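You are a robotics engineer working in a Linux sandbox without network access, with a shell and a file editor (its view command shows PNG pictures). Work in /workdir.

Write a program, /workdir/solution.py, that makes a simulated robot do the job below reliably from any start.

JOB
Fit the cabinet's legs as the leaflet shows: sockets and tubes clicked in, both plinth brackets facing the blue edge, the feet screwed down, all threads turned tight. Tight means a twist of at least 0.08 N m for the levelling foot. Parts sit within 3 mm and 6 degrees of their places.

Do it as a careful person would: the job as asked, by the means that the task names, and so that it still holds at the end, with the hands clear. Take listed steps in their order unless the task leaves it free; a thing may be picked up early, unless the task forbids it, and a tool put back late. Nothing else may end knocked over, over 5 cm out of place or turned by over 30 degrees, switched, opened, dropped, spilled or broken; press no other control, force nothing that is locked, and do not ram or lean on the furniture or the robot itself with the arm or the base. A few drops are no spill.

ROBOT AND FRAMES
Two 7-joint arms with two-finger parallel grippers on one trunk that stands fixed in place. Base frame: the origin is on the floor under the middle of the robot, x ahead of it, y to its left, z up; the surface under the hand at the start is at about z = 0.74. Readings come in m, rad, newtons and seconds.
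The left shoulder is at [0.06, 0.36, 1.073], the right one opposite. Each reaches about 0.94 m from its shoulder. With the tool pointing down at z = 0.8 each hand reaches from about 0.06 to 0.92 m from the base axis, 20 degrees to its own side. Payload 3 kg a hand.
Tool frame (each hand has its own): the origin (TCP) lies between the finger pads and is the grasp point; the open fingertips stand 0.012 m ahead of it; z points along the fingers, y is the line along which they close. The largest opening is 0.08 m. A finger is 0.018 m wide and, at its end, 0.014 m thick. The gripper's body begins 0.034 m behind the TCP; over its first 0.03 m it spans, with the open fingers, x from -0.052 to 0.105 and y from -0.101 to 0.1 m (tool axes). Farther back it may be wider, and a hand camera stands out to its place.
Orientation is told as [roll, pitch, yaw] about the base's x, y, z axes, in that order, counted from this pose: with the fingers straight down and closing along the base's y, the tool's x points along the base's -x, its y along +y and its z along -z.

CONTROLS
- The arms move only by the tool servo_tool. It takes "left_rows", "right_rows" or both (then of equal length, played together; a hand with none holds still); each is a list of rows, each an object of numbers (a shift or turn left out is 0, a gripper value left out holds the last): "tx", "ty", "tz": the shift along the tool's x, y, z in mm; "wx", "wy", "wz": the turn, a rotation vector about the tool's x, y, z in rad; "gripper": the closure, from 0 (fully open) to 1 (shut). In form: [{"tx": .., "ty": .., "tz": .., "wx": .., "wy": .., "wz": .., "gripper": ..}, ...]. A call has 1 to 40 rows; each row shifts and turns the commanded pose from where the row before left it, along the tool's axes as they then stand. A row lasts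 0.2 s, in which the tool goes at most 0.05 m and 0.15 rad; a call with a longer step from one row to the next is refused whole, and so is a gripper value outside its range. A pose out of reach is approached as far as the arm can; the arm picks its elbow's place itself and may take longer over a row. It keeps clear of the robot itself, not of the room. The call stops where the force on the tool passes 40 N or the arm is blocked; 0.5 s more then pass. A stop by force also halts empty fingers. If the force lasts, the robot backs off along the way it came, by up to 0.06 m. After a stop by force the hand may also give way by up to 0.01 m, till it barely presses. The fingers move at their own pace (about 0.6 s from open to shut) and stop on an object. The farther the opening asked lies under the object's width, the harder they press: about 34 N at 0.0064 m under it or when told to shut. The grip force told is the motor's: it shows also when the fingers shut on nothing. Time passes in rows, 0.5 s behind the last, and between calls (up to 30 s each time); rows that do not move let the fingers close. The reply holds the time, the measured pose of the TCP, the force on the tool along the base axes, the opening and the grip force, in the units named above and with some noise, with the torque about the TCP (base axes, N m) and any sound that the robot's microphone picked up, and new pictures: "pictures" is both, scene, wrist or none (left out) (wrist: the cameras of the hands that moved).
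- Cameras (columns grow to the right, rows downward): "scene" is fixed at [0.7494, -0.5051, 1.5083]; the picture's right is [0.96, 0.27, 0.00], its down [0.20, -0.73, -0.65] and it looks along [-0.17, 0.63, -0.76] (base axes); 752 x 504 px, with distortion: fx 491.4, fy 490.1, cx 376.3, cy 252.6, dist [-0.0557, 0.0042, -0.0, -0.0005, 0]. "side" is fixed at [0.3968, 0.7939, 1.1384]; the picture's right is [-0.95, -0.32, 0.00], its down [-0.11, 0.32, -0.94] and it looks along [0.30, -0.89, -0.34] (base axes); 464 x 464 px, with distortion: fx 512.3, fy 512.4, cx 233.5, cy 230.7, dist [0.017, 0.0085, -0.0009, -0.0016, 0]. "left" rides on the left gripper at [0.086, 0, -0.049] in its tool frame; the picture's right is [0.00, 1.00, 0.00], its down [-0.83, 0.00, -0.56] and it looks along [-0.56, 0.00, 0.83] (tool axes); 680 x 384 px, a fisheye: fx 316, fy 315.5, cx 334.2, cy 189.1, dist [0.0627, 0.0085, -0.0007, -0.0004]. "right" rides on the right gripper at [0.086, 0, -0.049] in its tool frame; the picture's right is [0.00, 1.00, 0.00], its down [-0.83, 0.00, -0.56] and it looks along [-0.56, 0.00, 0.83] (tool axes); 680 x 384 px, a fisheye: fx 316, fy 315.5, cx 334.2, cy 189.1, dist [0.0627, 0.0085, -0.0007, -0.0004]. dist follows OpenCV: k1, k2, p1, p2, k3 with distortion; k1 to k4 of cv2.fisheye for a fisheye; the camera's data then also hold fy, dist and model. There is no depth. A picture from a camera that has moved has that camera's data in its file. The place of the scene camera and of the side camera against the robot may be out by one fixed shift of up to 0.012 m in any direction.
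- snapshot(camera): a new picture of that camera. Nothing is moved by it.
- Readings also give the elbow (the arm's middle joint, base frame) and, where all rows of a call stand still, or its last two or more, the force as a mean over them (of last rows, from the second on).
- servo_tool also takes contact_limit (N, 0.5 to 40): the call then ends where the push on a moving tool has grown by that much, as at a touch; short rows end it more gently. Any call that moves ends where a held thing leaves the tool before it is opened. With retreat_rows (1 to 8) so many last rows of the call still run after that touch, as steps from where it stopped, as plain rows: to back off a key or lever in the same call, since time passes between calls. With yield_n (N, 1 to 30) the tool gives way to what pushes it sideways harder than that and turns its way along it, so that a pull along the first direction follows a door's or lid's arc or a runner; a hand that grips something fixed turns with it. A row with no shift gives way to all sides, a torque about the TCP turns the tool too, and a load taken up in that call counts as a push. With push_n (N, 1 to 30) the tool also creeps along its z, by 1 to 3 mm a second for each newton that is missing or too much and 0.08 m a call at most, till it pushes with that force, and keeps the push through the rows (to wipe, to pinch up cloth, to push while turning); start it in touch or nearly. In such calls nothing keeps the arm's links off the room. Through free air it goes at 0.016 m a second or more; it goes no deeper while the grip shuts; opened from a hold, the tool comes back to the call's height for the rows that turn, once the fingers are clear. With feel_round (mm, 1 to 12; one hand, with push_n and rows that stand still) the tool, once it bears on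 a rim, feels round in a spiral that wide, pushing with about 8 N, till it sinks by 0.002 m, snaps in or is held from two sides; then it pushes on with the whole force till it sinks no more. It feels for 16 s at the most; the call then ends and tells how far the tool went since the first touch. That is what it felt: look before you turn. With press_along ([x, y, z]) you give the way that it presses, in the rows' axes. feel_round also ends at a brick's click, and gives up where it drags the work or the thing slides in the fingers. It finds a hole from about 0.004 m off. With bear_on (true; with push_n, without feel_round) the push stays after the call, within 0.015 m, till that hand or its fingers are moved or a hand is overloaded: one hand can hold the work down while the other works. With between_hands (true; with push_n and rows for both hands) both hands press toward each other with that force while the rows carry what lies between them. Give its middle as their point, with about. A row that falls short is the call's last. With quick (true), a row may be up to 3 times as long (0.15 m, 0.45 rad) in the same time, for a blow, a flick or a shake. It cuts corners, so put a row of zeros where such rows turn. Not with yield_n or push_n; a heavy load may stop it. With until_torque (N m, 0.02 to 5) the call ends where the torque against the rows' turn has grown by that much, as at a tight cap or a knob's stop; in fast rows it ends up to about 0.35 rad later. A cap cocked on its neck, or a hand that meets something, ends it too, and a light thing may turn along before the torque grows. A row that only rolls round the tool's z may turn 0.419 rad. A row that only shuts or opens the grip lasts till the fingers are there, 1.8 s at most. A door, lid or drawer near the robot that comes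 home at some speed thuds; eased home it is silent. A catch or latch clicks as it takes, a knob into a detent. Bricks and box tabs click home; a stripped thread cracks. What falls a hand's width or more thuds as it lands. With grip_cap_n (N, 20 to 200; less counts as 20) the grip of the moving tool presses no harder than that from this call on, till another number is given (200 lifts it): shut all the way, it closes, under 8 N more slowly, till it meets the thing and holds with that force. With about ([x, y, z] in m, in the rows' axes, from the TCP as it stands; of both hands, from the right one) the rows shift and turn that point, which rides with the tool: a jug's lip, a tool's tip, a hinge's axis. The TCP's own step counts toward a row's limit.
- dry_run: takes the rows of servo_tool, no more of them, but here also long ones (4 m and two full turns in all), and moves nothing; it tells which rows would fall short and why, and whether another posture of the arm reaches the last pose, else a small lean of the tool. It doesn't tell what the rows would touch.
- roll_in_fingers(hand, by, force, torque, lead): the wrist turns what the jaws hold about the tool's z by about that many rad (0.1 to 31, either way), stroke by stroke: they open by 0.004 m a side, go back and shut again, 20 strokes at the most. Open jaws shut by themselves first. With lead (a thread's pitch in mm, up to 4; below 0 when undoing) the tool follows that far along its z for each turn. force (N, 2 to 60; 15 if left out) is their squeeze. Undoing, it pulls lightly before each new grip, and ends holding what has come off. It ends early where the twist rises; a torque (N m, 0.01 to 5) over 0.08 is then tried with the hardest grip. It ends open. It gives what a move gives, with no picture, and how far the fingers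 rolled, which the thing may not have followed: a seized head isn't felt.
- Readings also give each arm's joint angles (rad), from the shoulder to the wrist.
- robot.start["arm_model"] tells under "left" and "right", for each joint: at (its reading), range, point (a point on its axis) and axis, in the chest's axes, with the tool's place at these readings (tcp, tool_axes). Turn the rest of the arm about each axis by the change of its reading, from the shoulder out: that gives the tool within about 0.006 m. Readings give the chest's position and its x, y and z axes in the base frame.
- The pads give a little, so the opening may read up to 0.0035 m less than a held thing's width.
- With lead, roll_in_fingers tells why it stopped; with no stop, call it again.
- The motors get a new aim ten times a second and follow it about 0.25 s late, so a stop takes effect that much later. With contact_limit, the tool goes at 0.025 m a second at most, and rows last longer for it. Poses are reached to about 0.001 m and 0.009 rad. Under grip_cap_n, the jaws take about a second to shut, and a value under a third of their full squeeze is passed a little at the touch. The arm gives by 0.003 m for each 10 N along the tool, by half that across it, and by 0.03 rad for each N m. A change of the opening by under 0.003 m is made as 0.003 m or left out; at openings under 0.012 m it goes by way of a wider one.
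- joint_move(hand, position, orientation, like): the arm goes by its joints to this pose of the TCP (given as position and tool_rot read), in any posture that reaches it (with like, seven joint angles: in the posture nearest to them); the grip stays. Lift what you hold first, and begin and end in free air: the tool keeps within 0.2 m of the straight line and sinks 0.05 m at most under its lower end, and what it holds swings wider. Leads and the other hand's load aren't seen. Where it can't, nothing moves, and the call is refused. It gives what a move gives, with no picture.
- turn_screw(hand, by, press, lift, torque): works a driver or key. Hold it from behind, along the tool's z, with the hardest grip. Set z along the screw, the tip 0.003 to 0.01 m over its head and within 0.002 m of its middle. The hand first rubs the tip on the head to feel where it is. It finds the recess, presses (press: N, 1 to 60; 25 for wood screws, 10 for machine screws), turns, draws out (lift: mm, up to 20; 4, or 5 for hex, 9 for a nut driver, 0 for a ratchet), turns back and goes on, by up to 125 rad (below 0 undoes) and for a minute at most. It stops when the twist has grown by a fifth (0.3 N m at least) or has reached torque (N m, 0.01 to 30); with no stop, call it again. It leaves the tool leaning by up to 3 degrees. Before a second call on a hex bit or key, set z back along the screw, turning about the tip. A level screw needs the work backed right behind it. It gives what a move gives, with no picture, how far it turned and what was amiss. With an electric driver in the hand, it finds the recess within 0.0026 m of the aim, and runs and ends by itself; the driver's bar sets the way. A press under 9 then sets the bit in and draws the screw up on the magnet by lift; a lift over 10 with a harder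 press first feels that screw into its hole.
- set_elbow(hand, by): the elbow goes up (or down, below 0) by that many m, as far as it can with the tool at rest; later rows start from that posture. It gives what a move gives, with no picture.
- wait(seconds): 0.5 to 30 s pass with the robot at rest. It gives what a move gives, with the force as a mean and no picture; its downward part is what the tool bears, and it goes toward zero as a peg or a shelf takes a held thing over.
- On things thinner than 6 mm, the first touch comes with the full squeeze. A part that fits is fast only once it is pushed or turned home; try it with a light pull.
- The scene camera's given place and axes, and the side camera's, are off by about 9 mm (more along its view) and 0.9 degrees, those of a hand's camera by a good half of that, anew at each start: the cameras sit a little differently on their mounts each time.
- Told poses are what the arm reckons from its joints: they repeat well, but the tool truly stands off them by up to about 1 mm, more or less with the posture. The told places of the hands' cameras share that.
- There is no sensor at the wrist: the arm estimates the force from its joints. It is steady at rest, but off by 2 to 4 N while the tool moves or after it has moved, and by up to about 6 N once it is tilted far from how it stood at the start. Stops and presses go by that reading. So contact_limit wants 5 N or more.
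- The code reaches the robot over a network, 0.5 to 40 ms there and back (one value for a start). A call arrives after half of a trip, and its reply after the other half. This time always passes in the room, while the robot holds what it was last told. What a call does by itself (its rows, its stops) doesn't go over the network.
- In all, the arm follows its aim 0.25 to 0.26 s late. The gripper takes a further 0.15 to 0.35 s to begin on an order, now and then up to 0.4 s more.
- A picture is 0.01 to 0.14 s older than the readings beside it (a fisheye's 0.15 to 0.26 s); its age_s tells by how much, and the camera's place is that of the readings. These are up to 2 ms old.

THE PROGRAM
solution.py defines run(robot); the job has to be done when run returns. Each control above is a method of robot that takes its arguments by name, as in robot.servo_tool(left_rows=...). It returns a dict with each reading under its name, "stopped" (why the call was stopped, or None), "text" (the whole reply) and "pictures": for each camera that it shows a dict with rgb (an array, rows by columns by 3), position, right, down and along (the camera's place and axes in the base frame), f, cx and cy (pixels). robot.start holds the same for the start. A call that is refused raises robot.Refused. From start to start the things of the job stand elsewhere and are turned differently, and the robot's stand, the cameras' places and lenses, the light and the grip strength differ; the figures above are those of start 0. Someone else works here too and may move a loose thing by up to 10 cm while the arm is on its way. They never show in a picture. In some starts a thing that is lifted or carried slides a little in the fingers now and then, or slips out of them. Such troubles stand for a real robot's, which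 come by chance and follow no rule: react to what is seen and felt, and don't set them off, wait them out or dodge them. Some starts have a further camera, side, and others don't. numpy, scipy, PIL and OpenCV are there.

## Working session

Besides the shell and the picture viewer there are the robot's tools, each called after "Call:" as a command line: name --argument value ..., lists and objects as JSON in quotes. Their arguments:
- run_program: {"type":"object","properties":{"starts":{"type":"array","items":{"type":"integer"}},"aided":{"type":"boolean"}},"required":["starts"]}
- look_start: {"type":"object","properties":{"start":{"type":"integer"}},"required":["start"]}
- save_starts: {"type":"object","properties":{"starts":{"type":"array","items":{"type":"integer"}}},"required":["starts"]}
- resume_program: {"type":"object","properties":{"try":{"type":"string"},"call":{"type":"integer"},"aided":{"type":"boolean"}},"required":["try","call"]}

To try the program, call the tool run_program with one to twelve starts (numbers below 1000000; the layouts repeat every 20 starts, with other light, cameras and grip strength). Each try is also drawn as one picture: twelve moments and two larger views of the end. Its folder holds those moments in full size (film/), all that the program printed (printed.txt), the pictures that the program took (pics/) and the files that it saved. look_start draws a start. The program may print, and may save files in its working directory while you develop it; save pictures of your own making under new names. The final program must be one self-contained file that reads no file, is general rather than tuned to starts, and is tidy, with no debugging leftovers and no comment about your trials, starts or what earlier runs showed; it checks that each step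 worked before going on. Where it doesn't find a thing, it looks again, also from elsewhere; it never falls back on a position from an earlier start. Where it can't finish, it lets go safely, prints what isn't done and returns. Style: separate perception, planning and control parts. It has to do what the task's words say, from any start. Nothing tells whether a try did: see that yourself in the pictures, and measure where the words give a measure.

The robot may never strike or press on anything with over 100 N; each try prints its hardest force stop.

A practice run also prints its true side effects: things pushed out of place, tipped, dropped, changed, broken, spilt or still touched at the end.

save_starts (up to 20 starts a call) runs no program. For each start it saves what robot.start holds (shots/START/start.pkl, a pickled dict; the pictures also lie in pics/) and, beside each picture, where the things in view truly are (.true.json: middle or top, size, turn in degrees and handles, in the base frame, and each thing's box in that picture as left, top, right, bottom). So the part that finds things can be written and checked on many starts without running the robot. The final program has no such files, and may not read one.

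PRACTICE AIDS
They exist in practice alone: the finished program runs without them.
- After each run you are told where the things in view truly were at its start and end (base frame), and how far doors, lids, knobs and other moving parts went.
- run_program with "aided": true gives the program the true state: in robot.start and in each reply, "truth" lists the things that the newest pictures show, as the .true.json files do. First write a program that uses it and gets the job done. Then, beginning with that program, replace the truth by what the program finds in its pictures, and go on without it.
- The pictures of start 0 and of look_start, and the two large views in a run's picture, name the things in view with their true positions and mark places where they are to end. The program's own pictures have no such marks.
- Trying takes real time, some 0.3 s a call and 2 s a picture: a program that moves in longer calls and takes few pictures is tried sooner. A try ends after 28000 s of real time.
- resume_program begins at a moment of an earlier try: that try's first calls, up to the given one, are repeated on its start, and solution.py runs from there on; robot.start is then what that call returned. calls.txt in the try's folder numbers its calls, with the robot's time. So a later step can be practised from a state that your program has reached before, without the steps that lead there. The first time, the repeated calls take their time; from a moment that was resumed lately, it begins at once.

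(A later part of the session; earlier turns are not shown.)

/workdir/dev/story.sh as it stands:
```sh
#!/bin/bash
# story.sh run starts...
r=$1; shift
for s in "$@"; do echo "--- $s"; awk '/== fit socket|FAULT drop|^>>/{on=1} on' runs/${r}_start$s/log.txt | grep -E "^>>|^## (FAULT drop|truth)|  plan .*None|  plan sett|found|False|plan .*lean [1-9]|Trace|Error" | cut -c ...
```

Call:
run_program --starts '[20,21,22,23,24,25,26,27,28,29,30,31]'

```text
start 20: the program ran to its end; ended at 1007 s after 282 calls; force stops 2, the hardest at 40 N; side effects: none; picture: runs/019_start20/film.png
truly, at the start (base frame, m): plinth bracket middle [0.788, 0.308, 0.77], turned -90.0 degrees; plinth bracket middle [0.788, -0.208, 0.77], turned -90.0 degrees; leg socket middle [0.54, 0.263, 0.783], turned -90.0 degrees; leg socket middle [0.63, 0.263, 0.783], turned -90.0 degrees; leg socket middle [0.54, 0.353, 0.783], turned -90.0 degrees; leg socket middle [0.63, 0.353, 0.783], turned -90.0 degrees; leg tube middle [0.715, 0.263, 0.808], turned -90.0 degrees; leg tube middle [0.715, 0.353, 0.808], turned -90.0 degrees; leg tube middle [0.715, -0.163, 0.808], turned -90.0 degrees; leg tube middle [0.715, -0.253, 0.808], turned -90.0 degrees; levelling foot middle [0.54, -0.163, 0.796], turned -90.0 degrees; levelling foot middle [0.63, -0.163, 0.796], turned -90.0 degrees; levelling foot middle [0.54, -0.253, 0.796], turned -90.0 degrees; levelling foot middle [0.63, -0.253, 0.796], turned -90.0 degrees; cabinet floor panel middle [0.665, 0.05, 0.767], turned -90.0 degrees; cabinet legs board middle [0.66, 0.05, 0.76], turned -90.0 degrees
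truly, at the end (base frame, m): plinth bracket middle [0.574, 0.149, 0.823], turned -88.0 degrees; plinth bracket middle [0.573, -0.05, 0.823], turned -90.0 degrees; leg socket middle [0.755, -0.051, 0.788], turned -101.0 degrees; leg socket middle [0.574, -0.05, 0.788], turned -155.0 degrees; leg socket middle [0.575, 0.15, 0.788], turned -100.0 degrees; leg socket middle [0.755, 0.149, 0.788], turned -110.0 degrees; leg tube middle [0.755, 0.149, 0.831], turned -86.0 degrees; leg tube middle [0.575, 0.15, 0.831], turned -90.0 degrees; leg tube middle [0.755, -0.051, 0.831], turned -99.0 degrees; leg tube middle [0.575, -0.05, 0.831], turned -88.0 degrees; levelling foot middle [0.755, 0.149, 0.885], turned -80.0 degrees; levelling foot middle [0.755, -0.051, 0.885], turned -105.0 degrees; levelling foot middle [0.575, -0.05, 0.885], turned -91.0 degrees; levelling foot middle [0.575, 0.15, 0.885], turned -84.0 degrees
0 setbacks; All four legs are fitted.

start 21: the program ran to its end; ended at 2205 s after 357 calls; force stops 1, the hardest at 44 N; side effects: none; picture: runs/019_start21/film.png
truly, at the start (base frame, m): plinth bracket middle [0.788, 0.308, 0.77], turned -90.0 degrees; plinth bracket middle [0.788, -0.208, 0.77], turned -90.0 degrees; leg socket middle [0.54, 0.263, 0.783], turned -90.0 degrees; leg socket middle [0.63, 0.263, 0.783], turned -90.0 degrees; leg socket middle [0.54, 0.353, 0.783], turned -90.0 degrees; leg socket middle [0.63, 0.353, 0.783], turned -90.0 degrees; leg tube middle [0.715, 0.263, 0.808], turned -90.0 degrees; leg tube middle [0.715, 0.353, 0.808], turned -90.0 degrees; leg tube middle [0.715, -0.163, 0.808], turned -90.0 degrees; leg tube middle [0.715, -0.253, 0.808], turned -90.0 degrees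; levelling foot middle [0.54, -0.163, 0.796], turned -90.0 degrees; levelling foot middle [0.63, -0.163, 0.796], turned -90.0 degrees; levelling foot middle [0.54, -0.253, 0.796], turned -90.0 degrees; levelling foot middle [0.63, -0.253, 0.796], turned -90.0 degrees; cabinet floor panel middle [0.665, 0.05, 0.767], turned -90.0 degrees; cabinet legs board middle [0.66, 0.05, 0.76], turned -90.0 degrees
truly, at the end (base frame, m): plinth bracket middle [0.573, 0.15, 0.823], turned -90.0 degrees; plinth bracket middle [0.573, -0.049, 0.823], turned -91.0 degrees; leg socket middle [0.754, -0.05, 0.788], turned -94.0 degrees; leg socket middle [0.574, -0.049, 0.787], turned -149.0 degrees; leg socket middle [0.575, 0.151, 0.787], turned -87.0 degrees; leg socket middle [0.755, 0.15, 0.788], turned -107.0 degrees; leg tube middle [0.755, 0.15, 0.831], turned -87.0 degrees; leg tube middle [0.575, 0.151, 0.831], turned -94.0 degrees; leg tube middle [0.754, -0.05, 0.832], turned -86.0 degrees; leg tube middle [0.574, -0.049, 0.831], turned -82.0 degrees; levelling foot middle [0.755, 0.15, 0.885], turned -77.0 degrees; levelling foot middle [0.754, -0.05, 0.886], turned 69.0 degrees; levelling foot middle [0.574, -0.049, 0.885], turned -76.0 degrees; levelling foot middle [0.575, 0.151, 0.885], turned -84.0 degrees
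0 setbacks; Not done: foot on leg 3

start 22: the program ran to its end; ended at 1011 s after 278 calls; force stops 0; side effects: none; picture: runs/019_start22/film.png
truly, at the start (base frame, m): plinth bracket middle [0.788, 0.308, 0.77], turned -90.0 degrees; plinth bracket middle [0.788, -0.208, 0.77], turned -90.0 degrees; leg socket middle [0.54, 0.263, 0.783], turned -90.0 degrees; leg socket middle [0.63, 0.263, 0.783], turned -90.0 degrees; leg socket middle [0.54, 0.353, 0.783], turned -90.0 degrees; leg socket middle [0.63, 0.353, 0.783], turned -90.0 degrees; leg tube middle [0.715, 0.263, 0.808], turned -90.0 degrees; leg tube middle [0.715, 0.353, 0.808], turned -90.0 degrees; leg tube middle [0.715, -0.163, 0.808], turned -90.0 degrees; leg tube middle [0.715, -0.253, 0.808], turned -90.0 degrees; levelling foot middle [0.54, -0.163, 0.796], turned -90.0 degrees; levelling foot middle [0.63, -0.163, 0.796], turned -90.0 degrees; levelling foot middle [0.54, -0.253, 0.796], turned -90.0 degrees; levelling foot middle [0.63, -0.253, 0.796], turned -90.0 degrees; cabinet floor panel middle [0.665, 0.05, 0.767], turned -90.0 degrees; cabinet legs board middle [0.66, 0.05, 0.76], turned -90.0 degrees
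truly, at the end (base frame, m): plinth bracket middle [0.573, 0.15, 0.823], turned -89.0 degrees; plinth bracket middle [0.573, -0.05, 0.823], turned -93.0 degrees; leg socket middle [0.754, -0.05, 0.788], turned -84.0 degrees; leg socket middle [0.574, -0.05, 0.788], turned -138.0 degrees; leg socket middle [0.575, 0.15, 0.787], turned -92.0 degrees; leg socket middle [0.755, 0.15, 0.788], turned -106.0 degrees; leg tube middle [0.755, 0.15, 0.831], turned -95.0 degrees; leg tube middle [0.575, 0.151, 0.831], turned -88.0 degrees; leg tube middle [0.754, -0.05, 0.831], turned -88.0 degrees; leg tube middle [0.574, -0.05, 0.831], turned -88.0 degrees; levelling foot middle [0.755, 0.15, 0.885], turned -79.0 degrees; levelling foot middle [0.754, -0.05, 0.885], turned -84.0 degrees; levelling foot middle [0.574, -0.05, 0.885], turned -68.0 degrees; levelling foot middle [0.575, 0.15, 0.885], turned -81.0 degrees
0 setbacks; All four legs are fitted.

start 23: the program ran to its end; ended at 1021 s after 281 calls; force stops 1, the hardest at 40 N; side effects: none; picture: runs/019_start23/film.png
truly, at the start (base frame, m): plinth bracket middle [0.788, 0.308, 0.77], turned -90.0 degrees; plinth bracket middle [0.788, -0.208, 0.77], turned -90.0 degrees; leg socket middle [0.54, 0.263, 0.783], turned -90.0 degrees; leg socket middle [0.63, 0.263, 0.783], turned -90.0 degrees; leg socket middle [0.54, 0.353, 0.783], turned -90.0 degrees; leg socket middle [0.63, 0.353, 0.783], turned -90.0 degrees; leg tube middle [0.715, 0.263, 0.808], turned -90.0 degrees; leg tube middle [0.715, 0.353, 0.808], turned -90.0 degrees; leg tube middle [0.715, -0.163, 0.808], turned -90.0 degrees; leg tube middle [0.715, -0.253, 0.808], turned -90.0 degrees; levelling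 foot middle [0.54, -0.163, 0.796], turned -90.0 degrees; levelling foot middle [0.63, -0.163, 0.796], turned -90.0 degrees; levelling foot middle [0.54, -0.253, 0.796], turned -90.0 degrees; levelling foot middle [0.63, -0.253, 0.796], turned -90.0 degrees; cabinet floor panel middle [0.665, 0.05, 0.767], turned -90.0 degrees; cabinet legs board middle [0.66, 0.05, 0.76], turned -90.0 degrees
truly, at the end (base frame, m): plinth bracket middle [0.572, 0.149, 0.823], turned -91.0 degrees; plinth bracket middle [0.572, -0.05, 0.823], turned -91.0 degrees; leg socket middle [0.754, -0.05, 0.788], turned -105.0 degrees; leg socket middle [0.574, -0.05, 0.788], turned -150.0 degrees; leg socket middle [0.575, 0.15, 0.788], turned -92.0 degrees; leg socket middle [0.755, 0.15, 0.788], turned -113.0 degrees; leg tube middle [0.755, 0.15, 0.831], turned -96.0 degrees; leg tube middle [0.575, 0.15, 0.831], turned -76.0 degrees; leg tube middle [0.754, -0.05, 0.831], turned -101.0 degrees; leg tube middle [0.574, -0.05, 0.831], turned -77.0 degrees; levelling foot middle [0.755, 0.15, 0.885], turned -75.0 degrees; levelling foot middle [0.754, -0.05, 0.885], turned -56.0 degrees; levelling foot middle [0.574, -0.05, 0.885], turned -86.0 degrees; levelling foot middle [0.575, 0.15, 0.885], turned -79.0 degrees
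0 setbacks; All four legs are fitted.

start 24: the program ran to its end; ended at 1098 s after 344 calls; force stops 0; side effects: none; picture: runs/019_start24/film.png
truly, at the start (base frame, m): plinth bracket middle [0.788, 0.308, 0.77], turned -90.0 degrees; plinth bracket middle [0.788, -0.208, 0.77], turned -90.0 degrees; leg socket middle [0.54, 0.263, 0.783], turned -90.0 degrees; leg socket middle [0.63, 0.263, 0.783], turned -90.0 degrees; leg socket middle [0.54, 0.353, 0.783], turned -90.0 degrees; leg socket middle [0.63, 0.353, 0.783], turned -90.0 degrees; leg tube middle [0.715, 0.263, 0.808], turned -90.0 degrees; leg tube middle [0.715, 0.353, 0.808], turned -90.0 degrees; leg tube middle [0.715, -0.163, 0.808], turned -90.0 degrees; leg tube middle [0.715, -0.253, 0.808], turned -90.0 degrees; levelling foot middle [0.54, -0.163, 0.796], turned -90.0 degrees; levelling foot middle [0.63, -0.163, 0.796], turned -90.0 degrees; levelling foot middle [0.54, -0.253, 0.796], turned -90.0 degrees; levelling foot middle [0.63, -0.253, 0.796], turned -90.0 degrees; cabinet floor panel middle [0.665, 0.05, 0.767], turned -90.0 degrees; cabinet legs board middle [0.66, 0.05, 0.76], turned -90.0 degrees
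truly, at the end (base frame, m): plinth bracket middle [0.573, 0.15, 0.823], turned -91.0 degrees; plinth bracket middle [0.572, -0.05, 0.823], turned -90.0 degrees; leg socket middle [0.754, -0.05, 0.788], turned -99.0 degrees; leg socket middle [0.574, -0.05, 0.788], turned -147.0 degrees; leg socket middle [0.754, 0.15, 0.788], turned -30.0 degrees; leg socket middle [0.574, 0.15, 0.788], turned -133.0 degrees; leg tube middle [0.754, 0.15, 0.831], turned -86.0 degrees; leg tube middle [0.574, 0.15, 0.831], turned -113.0 degrees; leg tube middle [0.754, -0.05, 0.831], turned -102.0 degrees; leg tube middle [0.574, -0.05, 0.831], turned -81.0 degrees; levelling foot middle [0.754, 0.15, 0.885], turned -76.0 degrees; levelling foot middle [0.754, -0.05, 0.885], turned -87.0 degrees; levelling foot middle [0.574, -0.05, 0.885], turned -81.0 degrees; levelling foot middle [0.574, 0.15, 0.885], turned -77.0 degrees
4 setbacks; All four legs are fitted.

start 25: the program ran to its end; ended at 884 s after 258 calls; force stops 0; side effects: none; picture: runs/019_start25/film.png
truly, at the start (base frame, m): plinth bracket middle [0.788, 0.308, 0.77], turned -90.0 degrees; plinth bracket middle [0.788, -0.208, 0.77], turned -90.0 degrees; leg socket middle [0.54, 0.263, 0.783], turned -90.0 degrees; leg socket middle [0.63, 0.263, 0.783], turned -90.0 degrees; leg socket middle [0.54, 0.353, 0.783], turned -90.0 degrees; leg socket middle [0.63, 0.353, 0.783], turned -90.0 degrees; leg tube middle [0.715, 0.263, 0.808], turned -90.0 degrees; leg tube middle [0.715, 0.353, 0.808], turned -90.0 degrees; leg tube middle [0.715, -0.163, 0.808], turned -90.0 degrees; leg tube middle [0.715, -0.253, 0.808], turned -90.0 degrees; levelling foot middle [0.54,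 -0.163, 0.796], turned -90.0 degrees; levelling foot middle [0.63, -0.163, 0.796], turned -90.0 degrees; levelling foot middle [0.54, -0.253, 0.796], turned -90.0 degrees; levelling foot middle [0.63, -0.253, 0.796], turned -90.0 degrees; cabinet floor panel middle [0.665, 0.05, 0.767], turned -90.0 degrees; cabinet legs board middle [0.66, 0.05, 0.76], turned -90.0 degrees
truly, at the end (base frame, m): plinth bracket middle [0.572, -0.05, 0.823], turned -90.0 degrees; plinth bracket middle [0.798, -0.149, 0.77], turned -98.0 degrees; leg socket middle [0.754, -0.051, 0.788], turned -106.0 degrees; leg socket middle [0.574, -0.05, 0.788], turned -146.0 degrees; leg socket middle [0.575, 0.15, 0.788], turned -100.0 degrees; leg socket middle [0.755, 0.149, 0.788], turned -99.0 degrees; leg tube middle [0.755, 0.149, 0.831], turned -91.0 degrees; leg tube middle [0.575, 0.15, 0.831], turned -96.0 degrees; leg tube middle [0.754, -0.051, 0.831], turned -97.0 degrees; leg tube middle [0.574, -0.05, 0.831], turned -86.0 degrees; levelling foot middle [0.755, 0.149, 0.885], turned -76.0 degrees; levelling foot middle [0.754, -0.051, 0.885], turned -98.0 degrees; levelling foot middle [0.574, -0.05, 0.885], turned -67.0 degrees; levelling foot middle [0.63, -0.253, 0.796], turned -90.0 degrees
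1 setbacks; Not done: bracket on leg 2, foot on leg 2

start 26: the program ran to its end; ended at 846 s after 300 calls; force stops 1, the hardest at 40 N; side effects: none; picture: runs/019_start26/film.png
truly, at the start (base frame, m): plinth bracket middle [0.788, 0.308, 0.77], turned -90.0 degrees; plinth bracket middle [0.788, -0.208, 0.77], turned -90.0 degrees; leg socket middle [0.54, 0.263, 0.783], turned -90.0 degrees; leg socket middle [0.63, 0.263, 0.783], turned -90.0 degrees; leg socket middle [0.54, 0.353, 0.783], turned -90.0 degrees; leg socket middle [0.63, 0.353, 0.783], turned -90.0 degrees; leg tube middle [0.715, 0.263, 0.808], turned -90.0 degrees; leg tube middle [0.715, 0.353, 0.808], turned -90.0 degrees; leg tube middle [0.715, -0.163, 0.808], turned -90.0 degrees; leg tube middle [0.715, -0.253, 0.808], turned -90.0 degrees; levelling foot middle [0.54, -0.163, 0.796], turned -90.0 degrees; levelling foot middle [0.63, -0.163, 0.796], turned -90.0 degrees; levelling foot middle [0.54, -0.253, 0.796], turned -90.0 degrees; levelling foot middle [0.63, -0.253, 0.796], turned -90.0 degrees; cabinet floor panel middle [0.665, 0.05, 0.767], turned -90.0 degrees; cabinet legs board middle [0.66, 0.05, 0.76], turned -90.0 degrees
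truly, at the end (base frame, m): plinth bracket middle [0.573, -0.05, 0.823], turned -84.0 degrees; plinth bracket middle [0.752, -0.151, 0.77], turned -104.0 degrees; leg socket middle [0.755, -0.051, 0.788], turned -98.0 degrees; leg socket middle [0.575, -0.05, 0.787], turned -145.0 degrees; leg socket middle [0.575, 0.15, 0.788], turned -95.0 degrees; leg socket middle [0.755, 0.149, 0.788], turned -102.0 degrees; leg tube middle [0.755, 0.149, 0.831], turned -96.0 degrees; leg tube middle [0.575, 0.15, 0.831], turned -97.0 degrees; leg tube middle [0.755, -0.051, 0.831], turned -76.0 degrees; leg tube middle [0.575, -0.05, 0.831], turned -94.0 degrees; levelling foot middle [0.755, 0.149, 0.885], turned -77.0 degrees; levelling foot middle [0.755, -0.051, 0.885], turned -96.0 degrees; levelling foot middle [0.54, -0.253, 0.796], turned -90.0 degrees; levelling foot middle [0.63, -0.253, 0.796], turned -90.0 degrees
9 setbacks; Not done: bracket on leg 1, foot on leg 1, bracket on leg 2, foot on leg 2

start 27: the program ran to its end; ended at 1017 s after 282 calls; force stops 0; side effects: none; picture: runs/019_start27/film.png
truly, at the start (base frame, m): plinth bracket middle [0.788, 0.308, 0.77], turned -90.0 degrees; plinth bracket middle [0.788, -0.208, 0.77], turned -90.0 degrees; leg socket middle [0.54, 0.263, 0.783], turned -90.0 degrees; leg socket middle [0.63, 0.263, 0.783], turned -90.0 degrees; leg socket middle [0.54, 0.353, 0.783], turned -90.0 degrees; leg socket middle [0.63, 0.353, 0.783], turned -90.0 degrees; leg tube middle [0.715, 0.263, 0.808], turned -90.0 degrees; leg tube middle [0.715, 0.353, 0.808], turned -90.0 degrees; leg tube middle [0.715, -0.163, 0.808], turned -90.0 degrees; leg tube middle [0.715, -0.253, 0.808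], turned -90.0 degrees; levelling foot middle [0.54, -0.163, 0.796], turned -90.0 degrees; levelling foot middle [0.63, -0.163, 0.796], turned -90.0 degrees; levelling foot middle [0.54, -0.253, 0.796], turned -90.0 degrees; levelling foot middle [0.63, -0.253, 0.796], turned -90.0 degrees; cabinet floor panel middle [0.665, 0.05, 0.767], turned -90.0 degrees; cabinet legs board middle [0.66, 0.05, 0.76], turned -90.0 degrees
truly, at the end (base frame, m): plinth bracket middle [0.572, 0.15, 0.823], turned -91.0 degrees; plinth bracket middle [0.572, -0.05, 0.823], turned -90.0 degrees; leg socket middle [0.754, -0.05, 0.787], turned -95.0 degrees; leg socket middle [0.574, -0.05, 0.788], turned -145.0 degrees; leg socket middle [0.575, 0.15, 0.788], turned -92.0 degrees; leg socket middle [0.755, 0.15, 0.788], turned -107.0 degrees; leg tube middle [0.755, 0.15, 0.831], turned -93.0 degrees; leg tube middle [0.575, 0.15, 0.831], turned -93.0 degrees; leg tube middle [0.754, -0.05, 0.831], turned -99.0 degrees; leg tube middle [0.574, -0.05, 0.831], turned -85.0 degrees; levelling foot middle [0.755, 0.15, 0.885], turned -63.0 degrees; levelling foot middle [0.574, -0.05, 0.885], turned -80.0 degrees; levelling foot middle [0.575, 0.15, 0.885], turned -84.0 degrees; levelling foot middle [0.754, -0.05, 0.885], turned -69.0 degrees
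0 setbacks; All four legs are fitted.

start 28: the program ran to its end; ended at 1002 s after 278 calls; force stops 1, the hardest at 40 N; side effects: none; picture: runs/019_start28/film.png
truly, at the start (base frame, m): plinth bracket middle [0.788, 0.308, 0.77], turned -90.0 degrees; plinth bracket middle [0.788, -0.208, 0.77], turned -90.0 degrees; leg socket middle [0.54, 0.263, 0.783], turned -90.0 degrees; leg socket middle [0.63, 0.263, 0.783], turned -90.0 degrees; leg socket middle [0.54, 0.353, 0.783], turned -90.0 degrees; leg socket middle [0.63, 0.353, 0.783], turned -90.0 degrees; leg tube middle [0.715, 0.263, 0.808], turned -90.0 degrees; leg tube middle [0.715, 0.353, 0.808], turned -90.0 degrees; leg tube middle [0.715, -0.163, 0.808], turned -90.0 degrees; leg tube middle [0.715, -0.253, 0.808], turned -90.0 degrees; levelling foot middle [0.54, -0.163, 0.796], turned -90.0 degrees; levelling foot middle [0.63, -0.163, 0.796], turned -90.0 degrees; levelling foot middle [0.54, -0.253, 0.796], turned -90.0 degrees; levelling foot middle [0.63, -0.253, 0.796], turned -90.0 degrees; cabinet floor panel middle [0.665, 0.05, 0.767], turned -90.0 degrees; cabinet legs board middle [0.66, 0.05, 0.76], turned -90.0 degrees
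truly, at the end (base frame, m): plinth bracket middle [0.573, 0.15, 0.823], turned -91.0 degrees; plinth bracket middle [0.573, -0.049, 0.823], turned -91.0 degrees; leg socket middle [0.755, -0.05, 0.788], turned -93.0 degrees; leg socket middle [0.575, -0.049, 0.788], turned -152.0 degrees; leg socket middle [0.576, 0.151, 0.788], turned -90.0 degrees; leg socket middle [0.756, 0.15, 0.788], turned -112.0 degrees; leg tube middle [0.756, 0.15, 0.831], turned -92.0 degrees; leg tube middle [0.576, 0.151, 0.831], turned -87.0 degrees; leg tube middle [0.755, -0.05, 0.831], turned -93.0 degrees; leg tube middle [0.575, -0.049, 0.831], turned -83.0 degrees; levelling foot middle [0.756, 0.15, 0.885], turned -75.0 degrees; levelling foot middle [0.755, -0.05, 0.885], turned -111.0 degrees; levelling foot middle [0.575, -0.049, 0.885], turned -85.0 degrees; levelling foot middle [0.576, 0.151, 0.885], turned -69.0 degrees
0 setbacks; All four legs are fitted.

start 29: the program ran to its end; ended at 1175 s after 344 calls; force stops 0; side effects: none; picture: runs/019_start29/film.png
truly, at the start (base frame, m): plinth bracket middle [0.788, 0.308, 0.77], turned -90.0 degrees; plinth bracket middle [0.788, -0.208, 0.77], turned -90.0 degrees; leg socket middle [0.54, 0.263, 0.783], turned -90.0 degrees; leg socket middle [0.63, 0.263, 0.783], turned -90.0 degrees; leg socket middle [0.54, 0.353, 0.783], turned -90.0 degrees; leg socket middle [0.63, 0.353, 0.783], turned -90.0 degrees; leg tube middle [0.715, 0.263, 0.808], turned -90.0 degrees; leg tube middle [0.715, 0.353, 0.808], turned -90.0 degrees; leg tube middle [0.715, -0.163, 0.808], turned -90.0 degrees; leg tube middle [0.715, -0.253, 0.808], turned -90.0 degrees; levelling foot middle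 [0.54, -0.163, 0.796], turned -90.0 degrees; levelling foot middle [0.63, -0.163, 0.796], turned -90.0 degrees; levelling foot middle [0.54, -0.253, 0.796], turned -90.0 degrees; levelling foot middle [0.63, -0.253, 0.796], turned -90.0 degrees; cabinet floor panel middle [0.665, 0.05, 0.767], turned -90.0 degrees; cabinet legs board middle [0.66, 0.05, 0.76], turned -90.0 degrees
truly, at the end (base frame, m): plinth bracket middle [0.572, 0.149, 0.823], turned -91.0 degrees; plinth bracket middle [0.572, -0.051, 0.823], turned -90.0 degrees; leg socket middle [0.754, -0.051, 0.788], turned -104.0 degrees; leg socket middle [0.574, -0.05, 0.787], turned -145.0 degrees; leg socket middle [0.575, 0.15, 0.788], turned -98.0 degrees; leg socket middle [0.755, 0.149, 0.788], turned -108.0 degrees; leg tube middle [0.755, 0.149, 0.831], turned -86.0 degrees; leg tube middle [0.575, 0.15, 0.831], turned -88.0 degrees; leg tube middle [0.754, -0.051, 0.831], turned -92.0 degrees; leg tube middle [0.574, -0.05, 0.831], turned -88.0 degrees; levelling foot middle [0.755, 0.149, 0.885], turned -84.0 degrees; levelling foot middle [0.754, -0.051, 0.885], turned -103.0 degrees; levelling foot middle [0.574, -0.05, 0.885], turned -87.0 degrees; levelling foot middle [1.067, -1.496, 0.02], turned 136.0 degrees
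2 setbacks; Not done: foot on leg 2

start 30: the program ran to its end; ended at 1041 s after 284 calls; force stops 1, the hardest at 40 N; side effects: none; picture: runs/019_start30/film.png
truly, at the start (base frame, m): plinth bracket middle [0.788, 0.308, 0.77], turned -90.0 degrees; plinth bracket middle [0.788, -0.208, 0.77], turned -90.0 degrees; leg socket middle [0.54, 0.263, 0.783], turned -90.0 degrees; leg socket middle [0.63, 0.263, 0.783], turned -90.0 degrees; leg socket middle [0.54, 0.353, 0.783], turned -90.0 degrees; leg socket middle [0.63, 0.353, 0.783], turned -90.0 degrees; leg tube middle [0.715, 0.263, 0.808], turned -90.0 degrees; leg tube middle [0.715, 0.353, 0.808], turned -90.0 degrees; leg tube middle [0.715, -0.163, 0.808], turned -90.0 degrees; leg tube middle [0.715, -0.253, 0.808], turned -90.0 degrees; levelling foot middle [0.54, -0.163, 0.796], turned -90.0 degrees; levelling foot middle [0.63, -0.163, 0.796], turned -90.0 degrees; levelling foot middle [0.54, -0.253, 0.796], turned -90.0 degrees; levelling foot middle [0.63, -0.253, 0.796], turned -90.0 degrees; cabinet floor panel middle [0.665, 0.05, 0.767], turned -90.0 degrees; cabinet legs board middle [0.66, 0.05, 0.76], turned -90.0 degrees
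truly, at the end (base frame, m): plinth bracket middle [0.573, 0.15, 0.823], turned -92.0 degrees; plinth bracket middle [0.571, -0.05, 0.823], turned -89.0 degrees; leg socket middle [0.754, -0.051, 0.788], turned -98.0 degrees; leg socket middle [0.574, -0.05, 0.787], turned -141.0 degrees; leg socket middle [0.575, 0.15, 0.788], turned -97.0 degrees; leg socket middle [0.755, 0.149, 0.788], turned -107.0 degrees; leg tube middle [0.755, 0.149, 0.831], turned -87.0 degrees; leg tube middle [0.575, 0.15, 0.831], turned -100.0 degrees; leg tube middle [0.754, -0.051, 0.831], turned -85.0 degrees; leg tube middle [0.574, -0.05, 0.831], turned -88.0 degrees; levelling foot middle [0.755, 0.149, 0.885], turned -81.0 degrees; levelling foot middle [0.754, -0.051, 0.885], turned -86.0 degrees; levelling foot middle [0.574, -0.05, 0.885], turned -84.0 degrees; levelling foot middle [0.575, 0.15, 0.885], turned -83.0 degrees
0 setbacks; All four legs are fitted.

start 31: the program ran to its end; ended at 998 s after 284 calls; force stops 0; side effects: none; picture: runs/019_start31/film.png
truly, at the start (base frame, m): plinth bracket middle [0.788, 0.308, 0.77], turned -90.0 degrees; plinth bracket middle [0.788, -0.208, 0.77], turned -90.0 degrees; leg socket middle [0.54, 0.263, 0.783], turned -90.0 degrees; leg socket middle [0.63, 0.263, 0.783], turned -90.0 degrees; leg socket middle [0.54, 0.353, 0.783], turned -90.0 degrees; leg socket middle [0.63, 0.353, 0.783], turned -90.0 degrees; leg tube middle [0.715, 0.263, 0.808], turned -90.0 degrees; leg tube middle [0.715, 0.353, 0.808], turned -90.0 degrees; leg tube middle [0.715, -0.163, 0.808], turned -90.0 degrees; leg tube middle [0.715, -0.253, 0.808], turned -90.0 degrees; levelling foot middle [0.54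, -0.163, 0.796], turned -90.0 degrees; levelling foot middle [0.63, -0.163, 0.796], turned -90.0 degrees; levelling foot middle [0.54, -0.253, 0.796], turned -90.0 degrees; levelling foot middle [0.63, -0.253, 0.796], turned -90.0 degrees; cabinet floor panel middle [0.665, 0.05, 0.767], turned -90.0 degrees; cabinet legs board middle [0.66, 0.05, 0.76], turned -90.0 degrees
truly, at the end (base frame, m): plinth bracket middle [0.572, 0.149, 0.823], turned -90.0 degrees; plinth bracket middle [0.571, -0.051, 0.823], turned -90.0 degrees; leg socket middle [0.754, -0.051, 0.787], turned -94.0 degrees; leg socket middle [0.574, -0.051, 0.788], turned -141.0 degrees; leg socket middle [0.574, 0.149, 0.787], turned -103.0 degrees; leg socket middle [0.754, 0.149, 0.788], turned -106.0 degrees; leg tube middle [0.754, 0.149, 0.831], turned -106.0 degrees; leg tube middle [0.574, 0.149, 0.831], turned -99.0 degrees; leg tube middle [0.754, -0.051, 0.831], turned -93.0 degrees; leg tube middle [0.574, -0.051, 0.831], turned -87.0 degrees; levelling foot middle [0.754, 0.149, 0.885], turned -81.0 degrees; levelling foot middle [0.754, -0.051, 0.885], turned -58.0 degrees; levelling foot middle [0.574, -0.051, 0.885], turned -92.0 degrees; levelling foot middle [0.574, 0.149, 0.885], turned -85.0 degrees
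0 setbacks; All four legs are fitted.
```

```bash
cd /workdir; W=150 dev/story.sh 019 24 25 26 29; grep -h "left the tool" -B2 runs/019_*/log.txt | grep -v "^ *sight" | cut -c1-200
```

```text
--- 24
>> socket on leg 2: the part slipped out of the fingers
     found socket [581.6 233.6 772.4] tilt 32 
  plan fitting_plans 0.2s ('left', array([581.6, 233.6, 772.4]), 'tilt 32 lean 17 skew 15 w 40')
>> tube on leg 3: the part slipped out of the fingers
     found tube [ 714.8 -161.1  757.4] tilt 0 
>> tube on leg 2: the part slipped out of the fingers
     found tube [653.5 270.5 771.7] tilt 0 
>> bracket on leg 2: the part slipped out of the fingers
     found bracket [808.3 308.5 757.2] tilt 0 
>> All four legs are fitted.
--- 25
>> bracket on leg 1: the fingers met something on their way to the bracket
     found bracket [ 800.  -148.1  756.5] tilt 0 
  plan fitting_plans 0.1s None
  plan setting_down_plans 0.0s None
== fit bracket leg 2 False calls 195 t 460.5
>> Not done: bracket on leg 2, foot on leg 2
--- 26
>> bracket on leg 1: the bracket is not where it was
     found bracket [ 754.8 -152.6  758.1] tilt 0 
  plan working_plans 0.1s None
>> bracket on leg 1: no room to work on the bracket
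  plan working_plans 0.1s None
>> bracket on leg 1: no room to work on the bracket
  plan working_plans 0.1s None
>> bracket on leg 1: no room to work on the bracket
  plan working_plans 0.1s None
>> bracket on leg 1: no room to work on the bracket
  plan working_plans 0.1s None
>> bracket on leg 1: no room to work on the bracket
  plan working_plans 0.1s None
>> bracket on leg 1: no room to work on the bracket
  plan working_plans 0.1s None
>> bracket on leg 1: no room to work on the bracket
  plan working_plans 0.1s None
>> bracket on leg 1: no room to work on the bracket
== fit bracket leg 1 False calls 255 t 553.4
  plan fitting_plans 0.1s None
  plan setting_down_plans 0.0s None
== fit bracket leg 2 False calls 255 t 553.4
>> Not done: bracket on leg 1, foot on leg 1, bracket on leg 2, foot on leg 2
--- 29
>> socket on leg 2: the part slipped out of the fingers
     found socket [539.7 351.5 759.3] tilt 0 
>> foot on leg 2: the part slipped out of the fingers
     found foot [999.8 190.7 957. ] tilt 0 
  plan fitting_plans 0.0s None
  plan setting_down_plans 0.0s None
== fit foot leg 2 False calls 343 t 1156.3
>> Not done: foot on leg 2
 157.3 l creep<approach         p=[540.  353.8 795. ] r=[ 0.  -0.1  4.4] F=[-0.1  0.4  1.1] g=61.8 q=[ 0.5 -0.6  0.4  0.5]   
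 159.0 l close_on<pick          p=[540.  353.8 795. ] r=[0.  0.  4.8] F=[-0.2  0.4  1. ] g=39.7 q=[ 0.5 -0.6  0.4  0.5]   
 160.9 l move<carry             p=[572.9 155.3 870.4] r=[ 0.2 -0.1  0.3] F=[ 0.7 -0.5  0. ] g=29.8 q=[ 0.7 -0.5  0.7  0.7]  stopped in row 8 (left hand): the held thing left the tool; the commanded po
--
 256.2 r creep<approach         p=[ 715.  -163.4  835.8] r=[-0.2  0.1 20.9] F=[ 0.1 -0.9  2.7] g=53.8 q=[ 0.1 -0.1  0.8 -0. ]   
 257.8 r close_on<pick          p=[ 714.5 -162.7  836.2] r=[-0.2  0.  20.9] F=[ 0.3 -0.8  2.1] g=32.0 q=[ 0.1 -0.1  0.8 -0. ]   
 259.2 r move<carry             p=[ 725.3 -133.7  899.6] r=[-0.1  0.1 23.4] F=[-0.4  0.1  0.4] g=0.0 q=[ 0.1 -0.1  0.9 -0. ]  stopped in row 5 (right hand): the held thing left the tool; the commanded
--
 410.1 l creep<approach         p=[714.3 354.1 835.5] r=[ 0.1 -0.1  2.1] F=[0.3 1.5 2.1] g=53.4 q=[ 0.3 -0.3  0.7  0.2]   
 411.7 l close_on<pick          p=[714.3 354.  835.5] r=[ 0.1 -0.1  2.1] F=[0.3 1.5 2. ] g=32.0 q=[ 0.3 -0.3  0.7  0.2]   
 413.8 l move<carry             p=[617.3 214.6 928.2] r=[ 0.  -0.1  0.5] F=[ 1.3 -0.6 -0.1] g=0.0 q=[ 0.5 -0.2  0.8  0.4]  stopped in row 8 (left hand): the held thing left the tool; the commanded pos
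--
 504.0 l creep<approach         p=[789.5 308.5 777.6] r=[-0.1  0.4  0. ] F=[0.5 0.3 2.1] g=63.0 q=[ 0.3 -0.4  0.9  0.2]   
 505.6 l close_on<pick          p=[789.4 308.6 777.6] r=[-0.1  0.4  0. ] F=[0.4 0.4 2.3] g=39.4 q=[ 0.3 -0.4  0.9  0.2]   
 507.2 l move<carry             p=[762.4 289.3 852.8] r=[-0.1  0.3 -0.1] F=[1.4 1.  1.3] g=0.0 q=[ 0.4 -0.3  0.9  0.3]  stopped in row 5 (left hand): the held thing left the tool; the commanded pose i
--
 202.0 l creep<approach         p=[541.7 352.1 793.9] r=[-0.2  0.   7.7] F=[-0.8  1.3  0.7] g=61.9 q=[ 0.4 -0.4  0.4  0.4]   
 203.6 l close_on<pick          p=[541.7 352.1 793.8] r=[-0.2  0.   7.7] F=[-0.8  1.4  0.8] g=39.6 q=[ 0.4 -0.4  0.4  0.4]   
 205.0 l move<carry             p=[548.1 315.4 844.4] r=[0.2 0.1 6.4] F=[-2.1  3.1  0.7] g=4.3 q=[ 0.5 -0.3  0.5  0.4]  stopped in row 5 (left hand): the held thing left the tool; the commanded pose i
--
 905.5 r creep<approach         p=[ 629.5 -251.2  826.3] r=[0.  0.  6.3] F=[-1.7  2.   2.6] g=79.9 q=[ 0.  -0.   0.6  0.1]   
 907.1 r close_on<pick          p=[ 629.5 -251.2  826.4] r=[0.  0.  6.3] F=[-1.6  2.2  2.7] g=55.6 q=[ 0.  -0.   0.6  0.1]   
 908.8 r move<carry             p=[ 629.2 -251.2  964.6] r=[ 0.1 -0.2  6.3] F=[-0.6  1.1 -1. ] g=1.3 q=[ 0.1 -0.   0.8  0.1] thud, thud, thud stopped in row 4 (right hand): the held thing left the too
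```

```bash
cd /workdir; awk '/== fit foot leg 4/{on=1} on' runs/019_start21/log.txt | grep -v sight_entered | grep -E "screw|entered|feel|sight_hold" | cut -c1-200 | head -24
```

```text
     sight_hold foot d=[-0.1  2.1  0.5] rot=[ 3.2 -1.6  2.6] sup=0.84  0.6s
 667.5 r feel_in<lead_in        p=[758.3 -44.8 915.2] r=[ 0.2  3.5 59.9] F=[-1.4  1.6  7.4] g=54.9 q=[-0.1  0.   1.2 -0.6]   
     entered foot over seat [ 0.1 -1.5  1.5] yaw 77.6 
 743.7 r screw<screw_down       p=[754.2 -49.2 917.8] r=[  0.6  -0.3 -86.5] F=[-0.9  1.  -0.5] g=70.2 q=[-0.3  0.2  1.1  1.8]   
 807.8 r screw<screw_down       p=[753.3 -48.6 918.5] r=[  0.7  -0.6 -87.1] F=[-0.7 -0.3 -0.5] g=69.8 q=[-0.2  0.2  1.1  1.9]   
 808.9 r set_gap<screw_down     p=[753.3 -48.6 918.5] r=[  0.7  -0.6 -87.1] F=[-0.8 -0.2 -0.4] g=79.8 q=[-0.2  0.2  1.1  1.9]   
 810.4 r screw_down<fit         p=[752.9 -48.3 978.4] r=[  0.8  -0.6 -87. ] F=[-1.9 -1.3 -1.2] g=79.8 q=[-0.2  0.2  1.2  1.9]   PIC
     entered foot over seat [ 1.1 -0.2  1.5] yaw 77.6 
 880.4 r screw<screw_down       p=[753.6 -49.2 916.4] r=[  0.9   0.1 -84.8] F=[ 0.6 -1.1 -0.5] g=69.9 q=[-0.2  0.2  1.1  1.8]   
 944.0 r screw<screw_down       p=[752.7 -49.8 917. ] r=[  0.9   0.3 -85.9] F=[-1.7  1.5  0.3] g=69.9 q=[-0.2  0.2  1.1  1.8]   
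 945.1 r set_gap<screw_down     p=[752.7 -49.8 916.9] r=[  0.9   0.3 -85.9] F=[-1.6  1.7  0.3] g=79.8 q=[-0.2  0.2  1.1  1.8]   
 946.6 r screw_down<fit         p=[751.6 -50.5 977. ] r=[  0.9   0.3 -85.9] F=[-1.5 -2.2 -1.9] g=79.8 q=[-0.2  0.2  1.2  1.8]   PIC
     entered foot over seat [ 0.5 -0.8  1.7] yaw 73.5 
1016.2 r screw<screw_down       p=[754.2 -49.3 918.4] r=[  0.3   0.  -81.5] F=[-0.8  0.6 -0.2] g=71.0 q=[-0.2  0.2  1.1  1.8]   
1079.7 r screw<screw_down       p=[754.6 -50.4 918.4] r=[  0.4   0.1 -81.9] F=[-1.3  0.5  1.4] g=70.1 q=[-0.2  0.2  1.1  1.8]   
1080.6 r set_gap<screw_down     p=[754.6 -50.5 918.4] r=[  0.4   0.1 -81.9] F=[-1.3  0.4  1.4] g=80.0 q=[-0.2  0.2  1.1  1.8]   
1082.2 r screw_down<fit         p=[754.1 -50.3 978. ] r=[  0.5   0.1 -81.9] F=[-3.  -0.5 -0.7] g=80.0 q=[-0.2  0.2  1.2  1.8]   PIC
     entered foot over seat [ 1.  -0.4  1.3] yaw 72.0 
1152.5 r screw<screw_down       p=[755.3 -51.2 918.2] r=[  0.3   0.  -82.2] F=[ 0.1  0.5 -1.3] g=70.7 q=[-0.2  0.2  1.1  1.8]   
1217.6 r screw<screw_down       p=[754.8 -50.6 916.7] r=[  0.2   0.1 -82.4] F=[-0.3 -0.7  0.1] g=69.3 q=[-0.2  0.2  1.1  1.8]   
1218.8 r set_gap<screw_down     p=[754.8 -50.6 916.7] r=[  0.2   0.1 -82.4] F=[-0.3 -0.8  0.1] g=80.0 q=[-0.2  0.2  1.1  1.8]   
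1220.3 r screw_down<fit         p=[754.  -50.4 976.7] r=[  0.2   0.1 -82.4] F=[-1.1  0.6 -0.4] g=80.0 q=[-0.2  0.2  1.2  1.8]   PIC
     entered foot over seat [ 1.2 -1.1  1.3] yaw 71.1 
1289.7 r screw<screw_down       p=[754.6 -49.1 916.8] r=[  0.5  -0.1 -88. ] F=[ 0.1  1.1 -1. ] g=70.9 q=[-0.2  0.2  1.1  1.9]   
```

```bash
cd /workdir; awk '/== fit socket leg 2/{on=1} on{print} /== fit tube leg 4/{exit}' runs/019_start21/log.txt | grep -v "sight_entered" | cut -c1-230 | head -24; echo; awk '/== fit foot leg 4/{on=1} on' runs/019_start21/log.txt | grep -v sight_entered | head -16 | cut -c1-200; grep -h "feel_in" runs/019_start21/log.txt | cut -c1-220
```

```text
== fit socket leg 2 True calls 108 t 230.4
 233.5 l park<make_way          p=[ 439.3  479.7 1074.2] r=[-0.4  0.1 -0.1] F=[-0.2  0.8 -0.9] g=79.8 q=[ 0.4  0.2  1.1 -0.5]   
  plan fitting_plans 2.3s ('right', array([ 716.1, -164.7,  757.6]), 'tilt 0 lean 0 skew 0 w 32')
 236.9 r move<approach          p=[ 714.4 -160.5  894.6] r=[-0.1  0.   9.5] F=[-2.   0.2 -0.7] g=54.1 q=[ 0.1 -0.1  0.9  0.2]   PIC
     sight_part tube d=[0.8 0.6 0. ] rot=[0.  0.  2.8] sup=0.89 
 237.9 r settle_at<approach     p=[ 716.  -160.7  880.2] r=[-0.1  0.  12.3] F=[0.2 1.2 0.3] g=54.1 q=[ 0.1 -0.1  0.9  0.1]   
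 240.6 r creep<approach         p=[ 715.8 -160.5  835.2] r=[-0.1  0.  12.3] F=[-1.9  1.   1.7] g=54.1 q=[ 0.1 -0.1  0.8  0.1]   
 242.2 r close_on<pick          p=[ 715.9 -160.6  835.3] r=[ 0.3  0.2 12.3] F=[-1.9  0.8  0.9] g=31.4 q=[ 0.1 -0.1  0.8  0.1]   
 244.6 r move<carry             p=[754.  -47.6 947.7] r=[ 0.1  0.2 14.8] F=[-1.2 -0.3 -0.2] g=31.4 q=[ 0.1 -0.1  1.2  0.2]   PIC
     sight_hold tube d=[ 0.8  1.6 -0.1] rot=[-0.5 -0.7 -1.9] sup=0.97  0.0s
     sight_leg socket d=[ 0.7 -0.6  0. ] rot=[0. 0. 0.] sup=1.00 [756.9 -51.1 763.7]
 246.2 r settle_at<lead_in      p=[756.8 -50.1 893.2] r=[ 1.   0.6 15.2] F=[-2.6  0.   0.7] g=31.4 q=[ 0.1 -0.1  1.1  0.2]   
 247.1 r settle_at<lead_in      p=[756.  -49.4 892.2] r=[ 1.   0.6 14.7] F=[-2.5  0.3  1.2] g=31.4 q=[ 0.1 -0.1  1.1  0.2]   
 248.0 r settle_at<lead_in      p=[755.4 -50.1 892. ] r=[ 1.   0.6 14.7] F=[-1.4  1.1  1.2] g=31.4 q=[ 0.1 -0.1  1.1  0.2]   
 267.4 r feel_in<lead_in        p=[753.7 -48.1 859.1] r=[-0.5  0.7 14.6] F=[ 1.2 -9.8 10. ] g=31.4 q=[ 0.1 -0.1  1.   0.2]   
 269.3 r set_gap<let_go         p=[753.8 -48.5 859.4] r=[-0.5  0.7 14.6] F=[-1.7  0.5  0.1] g=54.4 q=[ 0.1 -0.1  1.   0.2]   
 270.9 r let_go<lead_in         p=[750.9 -43.  913.4] r=[ 0.6  0.8 14.6] F=[-2.6  1.1  0.3] g=54.4 q=[ 0.1 -0.1  1.1  0.2]   PIC
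     entered tube over seat [-1.3  1.4  0.2] yaw 162.8 
  plan working_plans 0.2s ('right', array([755.5, -49.8, 780.9]), 'tilt 0 lean 0 skew 0 w 32')
 272.0 r move<click_in          p=[755.6 -47.1 910.6] r=[ 0.5  0.1 16.5] F=[-1.7  1.7  0.7] g=16.3 q=[ 0.1 -0.1  1.1  0.2]   
 273.2 r settle_at<click_in     p=[755.8 -49.  895.7] r=[ 0.  -0.1 16.5] F=[-1.   0.1  0.8] g=16.3 q=[ 0.1 -0.1  1.1  0.2]   
 274.1 r settle_at<click_in     p=[756.4 -47.6 895.5] r=[ 0.  -0.2 16.5] F=[-0.8 -0.6  2.8] g=16.3 q=[ 0.1 -0.1  1.1  0.2]   
 275.0 r settle_at<click_in     p=[755.8 -48.1 895.5] r=[-0.3  0.2 16. ] F=[-0.8  0.7  2.7] g=16.3 q=[ 0.1 -0.1  1.1  0.2]   
 277.6 r push<click_in          p=[758.1 -48.5 893.7] r=[ 0.  -0.3 16.3] F=[-0.9 -2.5 29.7] g=16.2 q=[ 0.1 -0.1  1.1  0.2] snap  

== fit foot leg 4 True calls 227 t 626.8
 632.6 l park<make_way          p=[ 438.7  478.1 1075.1] r=[ 0.1 -0.1  0.1] F=[ 2.9  0.8 -0.7] g=79.7 q=[ 0.3  0.2  1.1 -0.4]   
  plan fitting_plans 3.7s ('right', array([ 631.2, -164.5,  758.3]), 'tilt 0 lean 0 skew 0 w 56')
 635.7 r move<approach          p=[ 630.5 -162.   886.1] r=[ 0.2  0.  61.7] F=[-0.4 -0.9 -0.7] g=80.0 q=[-0.1  0.1  0.7 -0.8]   PIC
     sight_part foot d=[-0.2 -0.1  0. ] rot=[ 0.  0. -9.] sup=0.89 
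 636.9 r settle_at<approach     p=[ 630.  -160.6  871.7] r=[-0.4  0.  52.7] F=[-1.3 -1.   1.2] g=80.0 q=[-0.1  0.1  0.7 -0.6]   
 637.8 r settle_at<approach     p=[ 629.8 -162.3  872.1] r=[ 0.2  0.  52.7] F=[-1.8 -1.2  0.6] g=80.0 q=[-0.1  0.1  0.7 -0.6]   
 638.8 r settle_at<approach     p=[ 630.5 -161.4  872.1] r=[ 0.1  0.  52.7] F=[-1.5 -1.3  0.9] g=80.0 q=[-0.1  0.1  0.7 -0.6]   
 641.5 r creep<approach         p=[ 630.3 -161.3  826.2] r=[ 0.2  0.  52.7] F=[0.  0.6 0.9] g=80.0 q=[-0.1  0.1  0.6 -0.6]   
 643.3 r close_on<pick          p=[ 630.3 -161.3  826.3] r=[ 0.2  0.  52.7] F=[0.1 0.4 1. ] g=55.4 q=[-0.1  0.1  0.6 -0.6]   
 646.1 r move<carry             p=[ 754.8  -47.1 1009. ] r=[ 0.  -0.1 60. ] F=[ 1.2 -0.7  0.8] g=55.4 q=[-0.1  0.1  1.3 -0.6]   PIC
     sight_hold foot d=[-0.1  2.1  0.5] rot=[ 3.2 -1.6  2.6] sup=0.84  0.6s
     sight_leg tube d=[-1.   0.6  0. ] rot=[0. 0. 0.] sup=1.00 [755.9 -50.6 780.7]
 648.2 r settle_at<lead_in      p=[757.3 -45.9 952.3] r=[ 0.   3.7 59.9] F=[-0.5 -0.9  0.6] g=55.4 q=[-0.1  0.   1.3 -0.6]   
 667.5 r feel_in<lead_in        p=[758.3 -44.8 915.2] r=[ 0.2  3.5 59.9] F=[-1.4  1.6  7.4] g=54.9 q=[-0.1  0.   1.2 -0.6]   
 669.1 r set_gap<let_go         p=[758.3 -45.  915.3] r=[ 0.2  3.5 59.9] F=[ 0.3  1.3 -0.5] g=77.9 q=[-0.1  0.   1.2 -0.6]   
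 111.4 r feel_in<lead_in        p=[756.3 -48.9 802.6] r=[-0.2  0.4 44.6] F=[-1.8 -0.2  0.5] g=39.8 q=[ 0.1 -0.1  1.  -0.3]  stopped in row 3 (right hand): it sank and bears again, or is held from two sides; the commanded
 148.4 l feel_in<lead_in        p=[574.9 -50.9 804.5] r=[  0.3  -2.3 -59.8] F=[ 2.2 -1.7  1. ] g=40.0 q=[ 0.8 -0.8  0.8  0.1]  stopped in row 3 (left hand): it sank and bears again, or is held from two sides; the command
 180.5 l feel_in<lead_in        p=[758.3 149.3 804.4] r=[ -0.6  -0.6 -14.4] F=[1.6 0.1 0. ] g=40.0 q=[ 0.6 -0.6  0.9  0.3]  stopped in row 3 (left hand): it sank and bears again, or is held from two sides; the commanded 
 215.2 l feel_in<lead_in        p=[577.2 148.5 804.4] r=[0.6 0.1 0.5] F=[-0.2  1.6  0.3] g=39.8 q=[ 0.6 -0.6  0.6  0.8]  stopped in row 3 (left hand): it sank and bears again, or is held from two sides; the commanded pos
 267.4 r feel_in<lead_in        p=[753.7 -48.1 859.1] r=[-0.5  0.7 14.6] F=[ 1.2 -9.8 10. ] g=31.4 q=[ 0.1 -0.1  1.   0.2]   
 314.7 l feel_in<lead_in        p=[754.1 150.3 861.3] r=[  0.4  -0.8 -13.3] F=[-0.2 -1.4  8.5] g=31.8 q=[ 0.5 -0.5  1.   0.3]   
 360.6 r feel_in<lead_in        p=[570.  -52.7 858.8] r=[ 0.6 -1.3 15.2] F=[7.3 4.3 7.6] g=31.8 q=[ 0.1 -0.1  0.6  0.3]   
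 405.4 l feel_in<lead_in        p=[573.3 150.8 860.5] r=[ -0.6  -1.5 -15.3] F=[  6.8 -10.2   7.4] g=31.4 q=[ 0.5 -0.4  0.6  0.4]   
 486.4 l feel_in<lead_in        p=[577.5 150.2 847.3] r=[ 0.1 -0.5 -4.4] F=[-4.9  4.8 12.2] g=39.4 q=[ 0.4 -0.3  0.6  0.5]   
 525.9 l feel_in<lead_in        p=[757.8 148.4 929.3] r=[  0.2   0.1 -46. ] F=[-10.1  -1.7   8.5] g=54.1 q=[ 0.5 -0.4  1.1 -0.3]   
 667.5 r feel_in<lead_in        p=[758.3 -44.8 915.2] r=[ 0.2  3.5 59.9] F=[-1.4  1.6  7.4] g=54.9 q=[-0.1  0.   1.2 -0.6]   
1932.1 r feel_in<lead_in        p=[576.3 -49.8 925.9] r=[ 1.4  1.7 14.1] F=[-0.4  0.2 -1.3] g=55.8 q=[ 0.1 -0.   0.8  0.3]  stopped in row 3 (right hand): it sank and bears again, or is held from two sides; the commanded
2085.4 r feel_in<lead_in        p=[575.6 150.8 927. ] r=[ 0.7 -0.3 14.9] F=[2.4 7.6 4.2] g=54.9 q=[ 0.2 -0.2  1.   0.6]   
```

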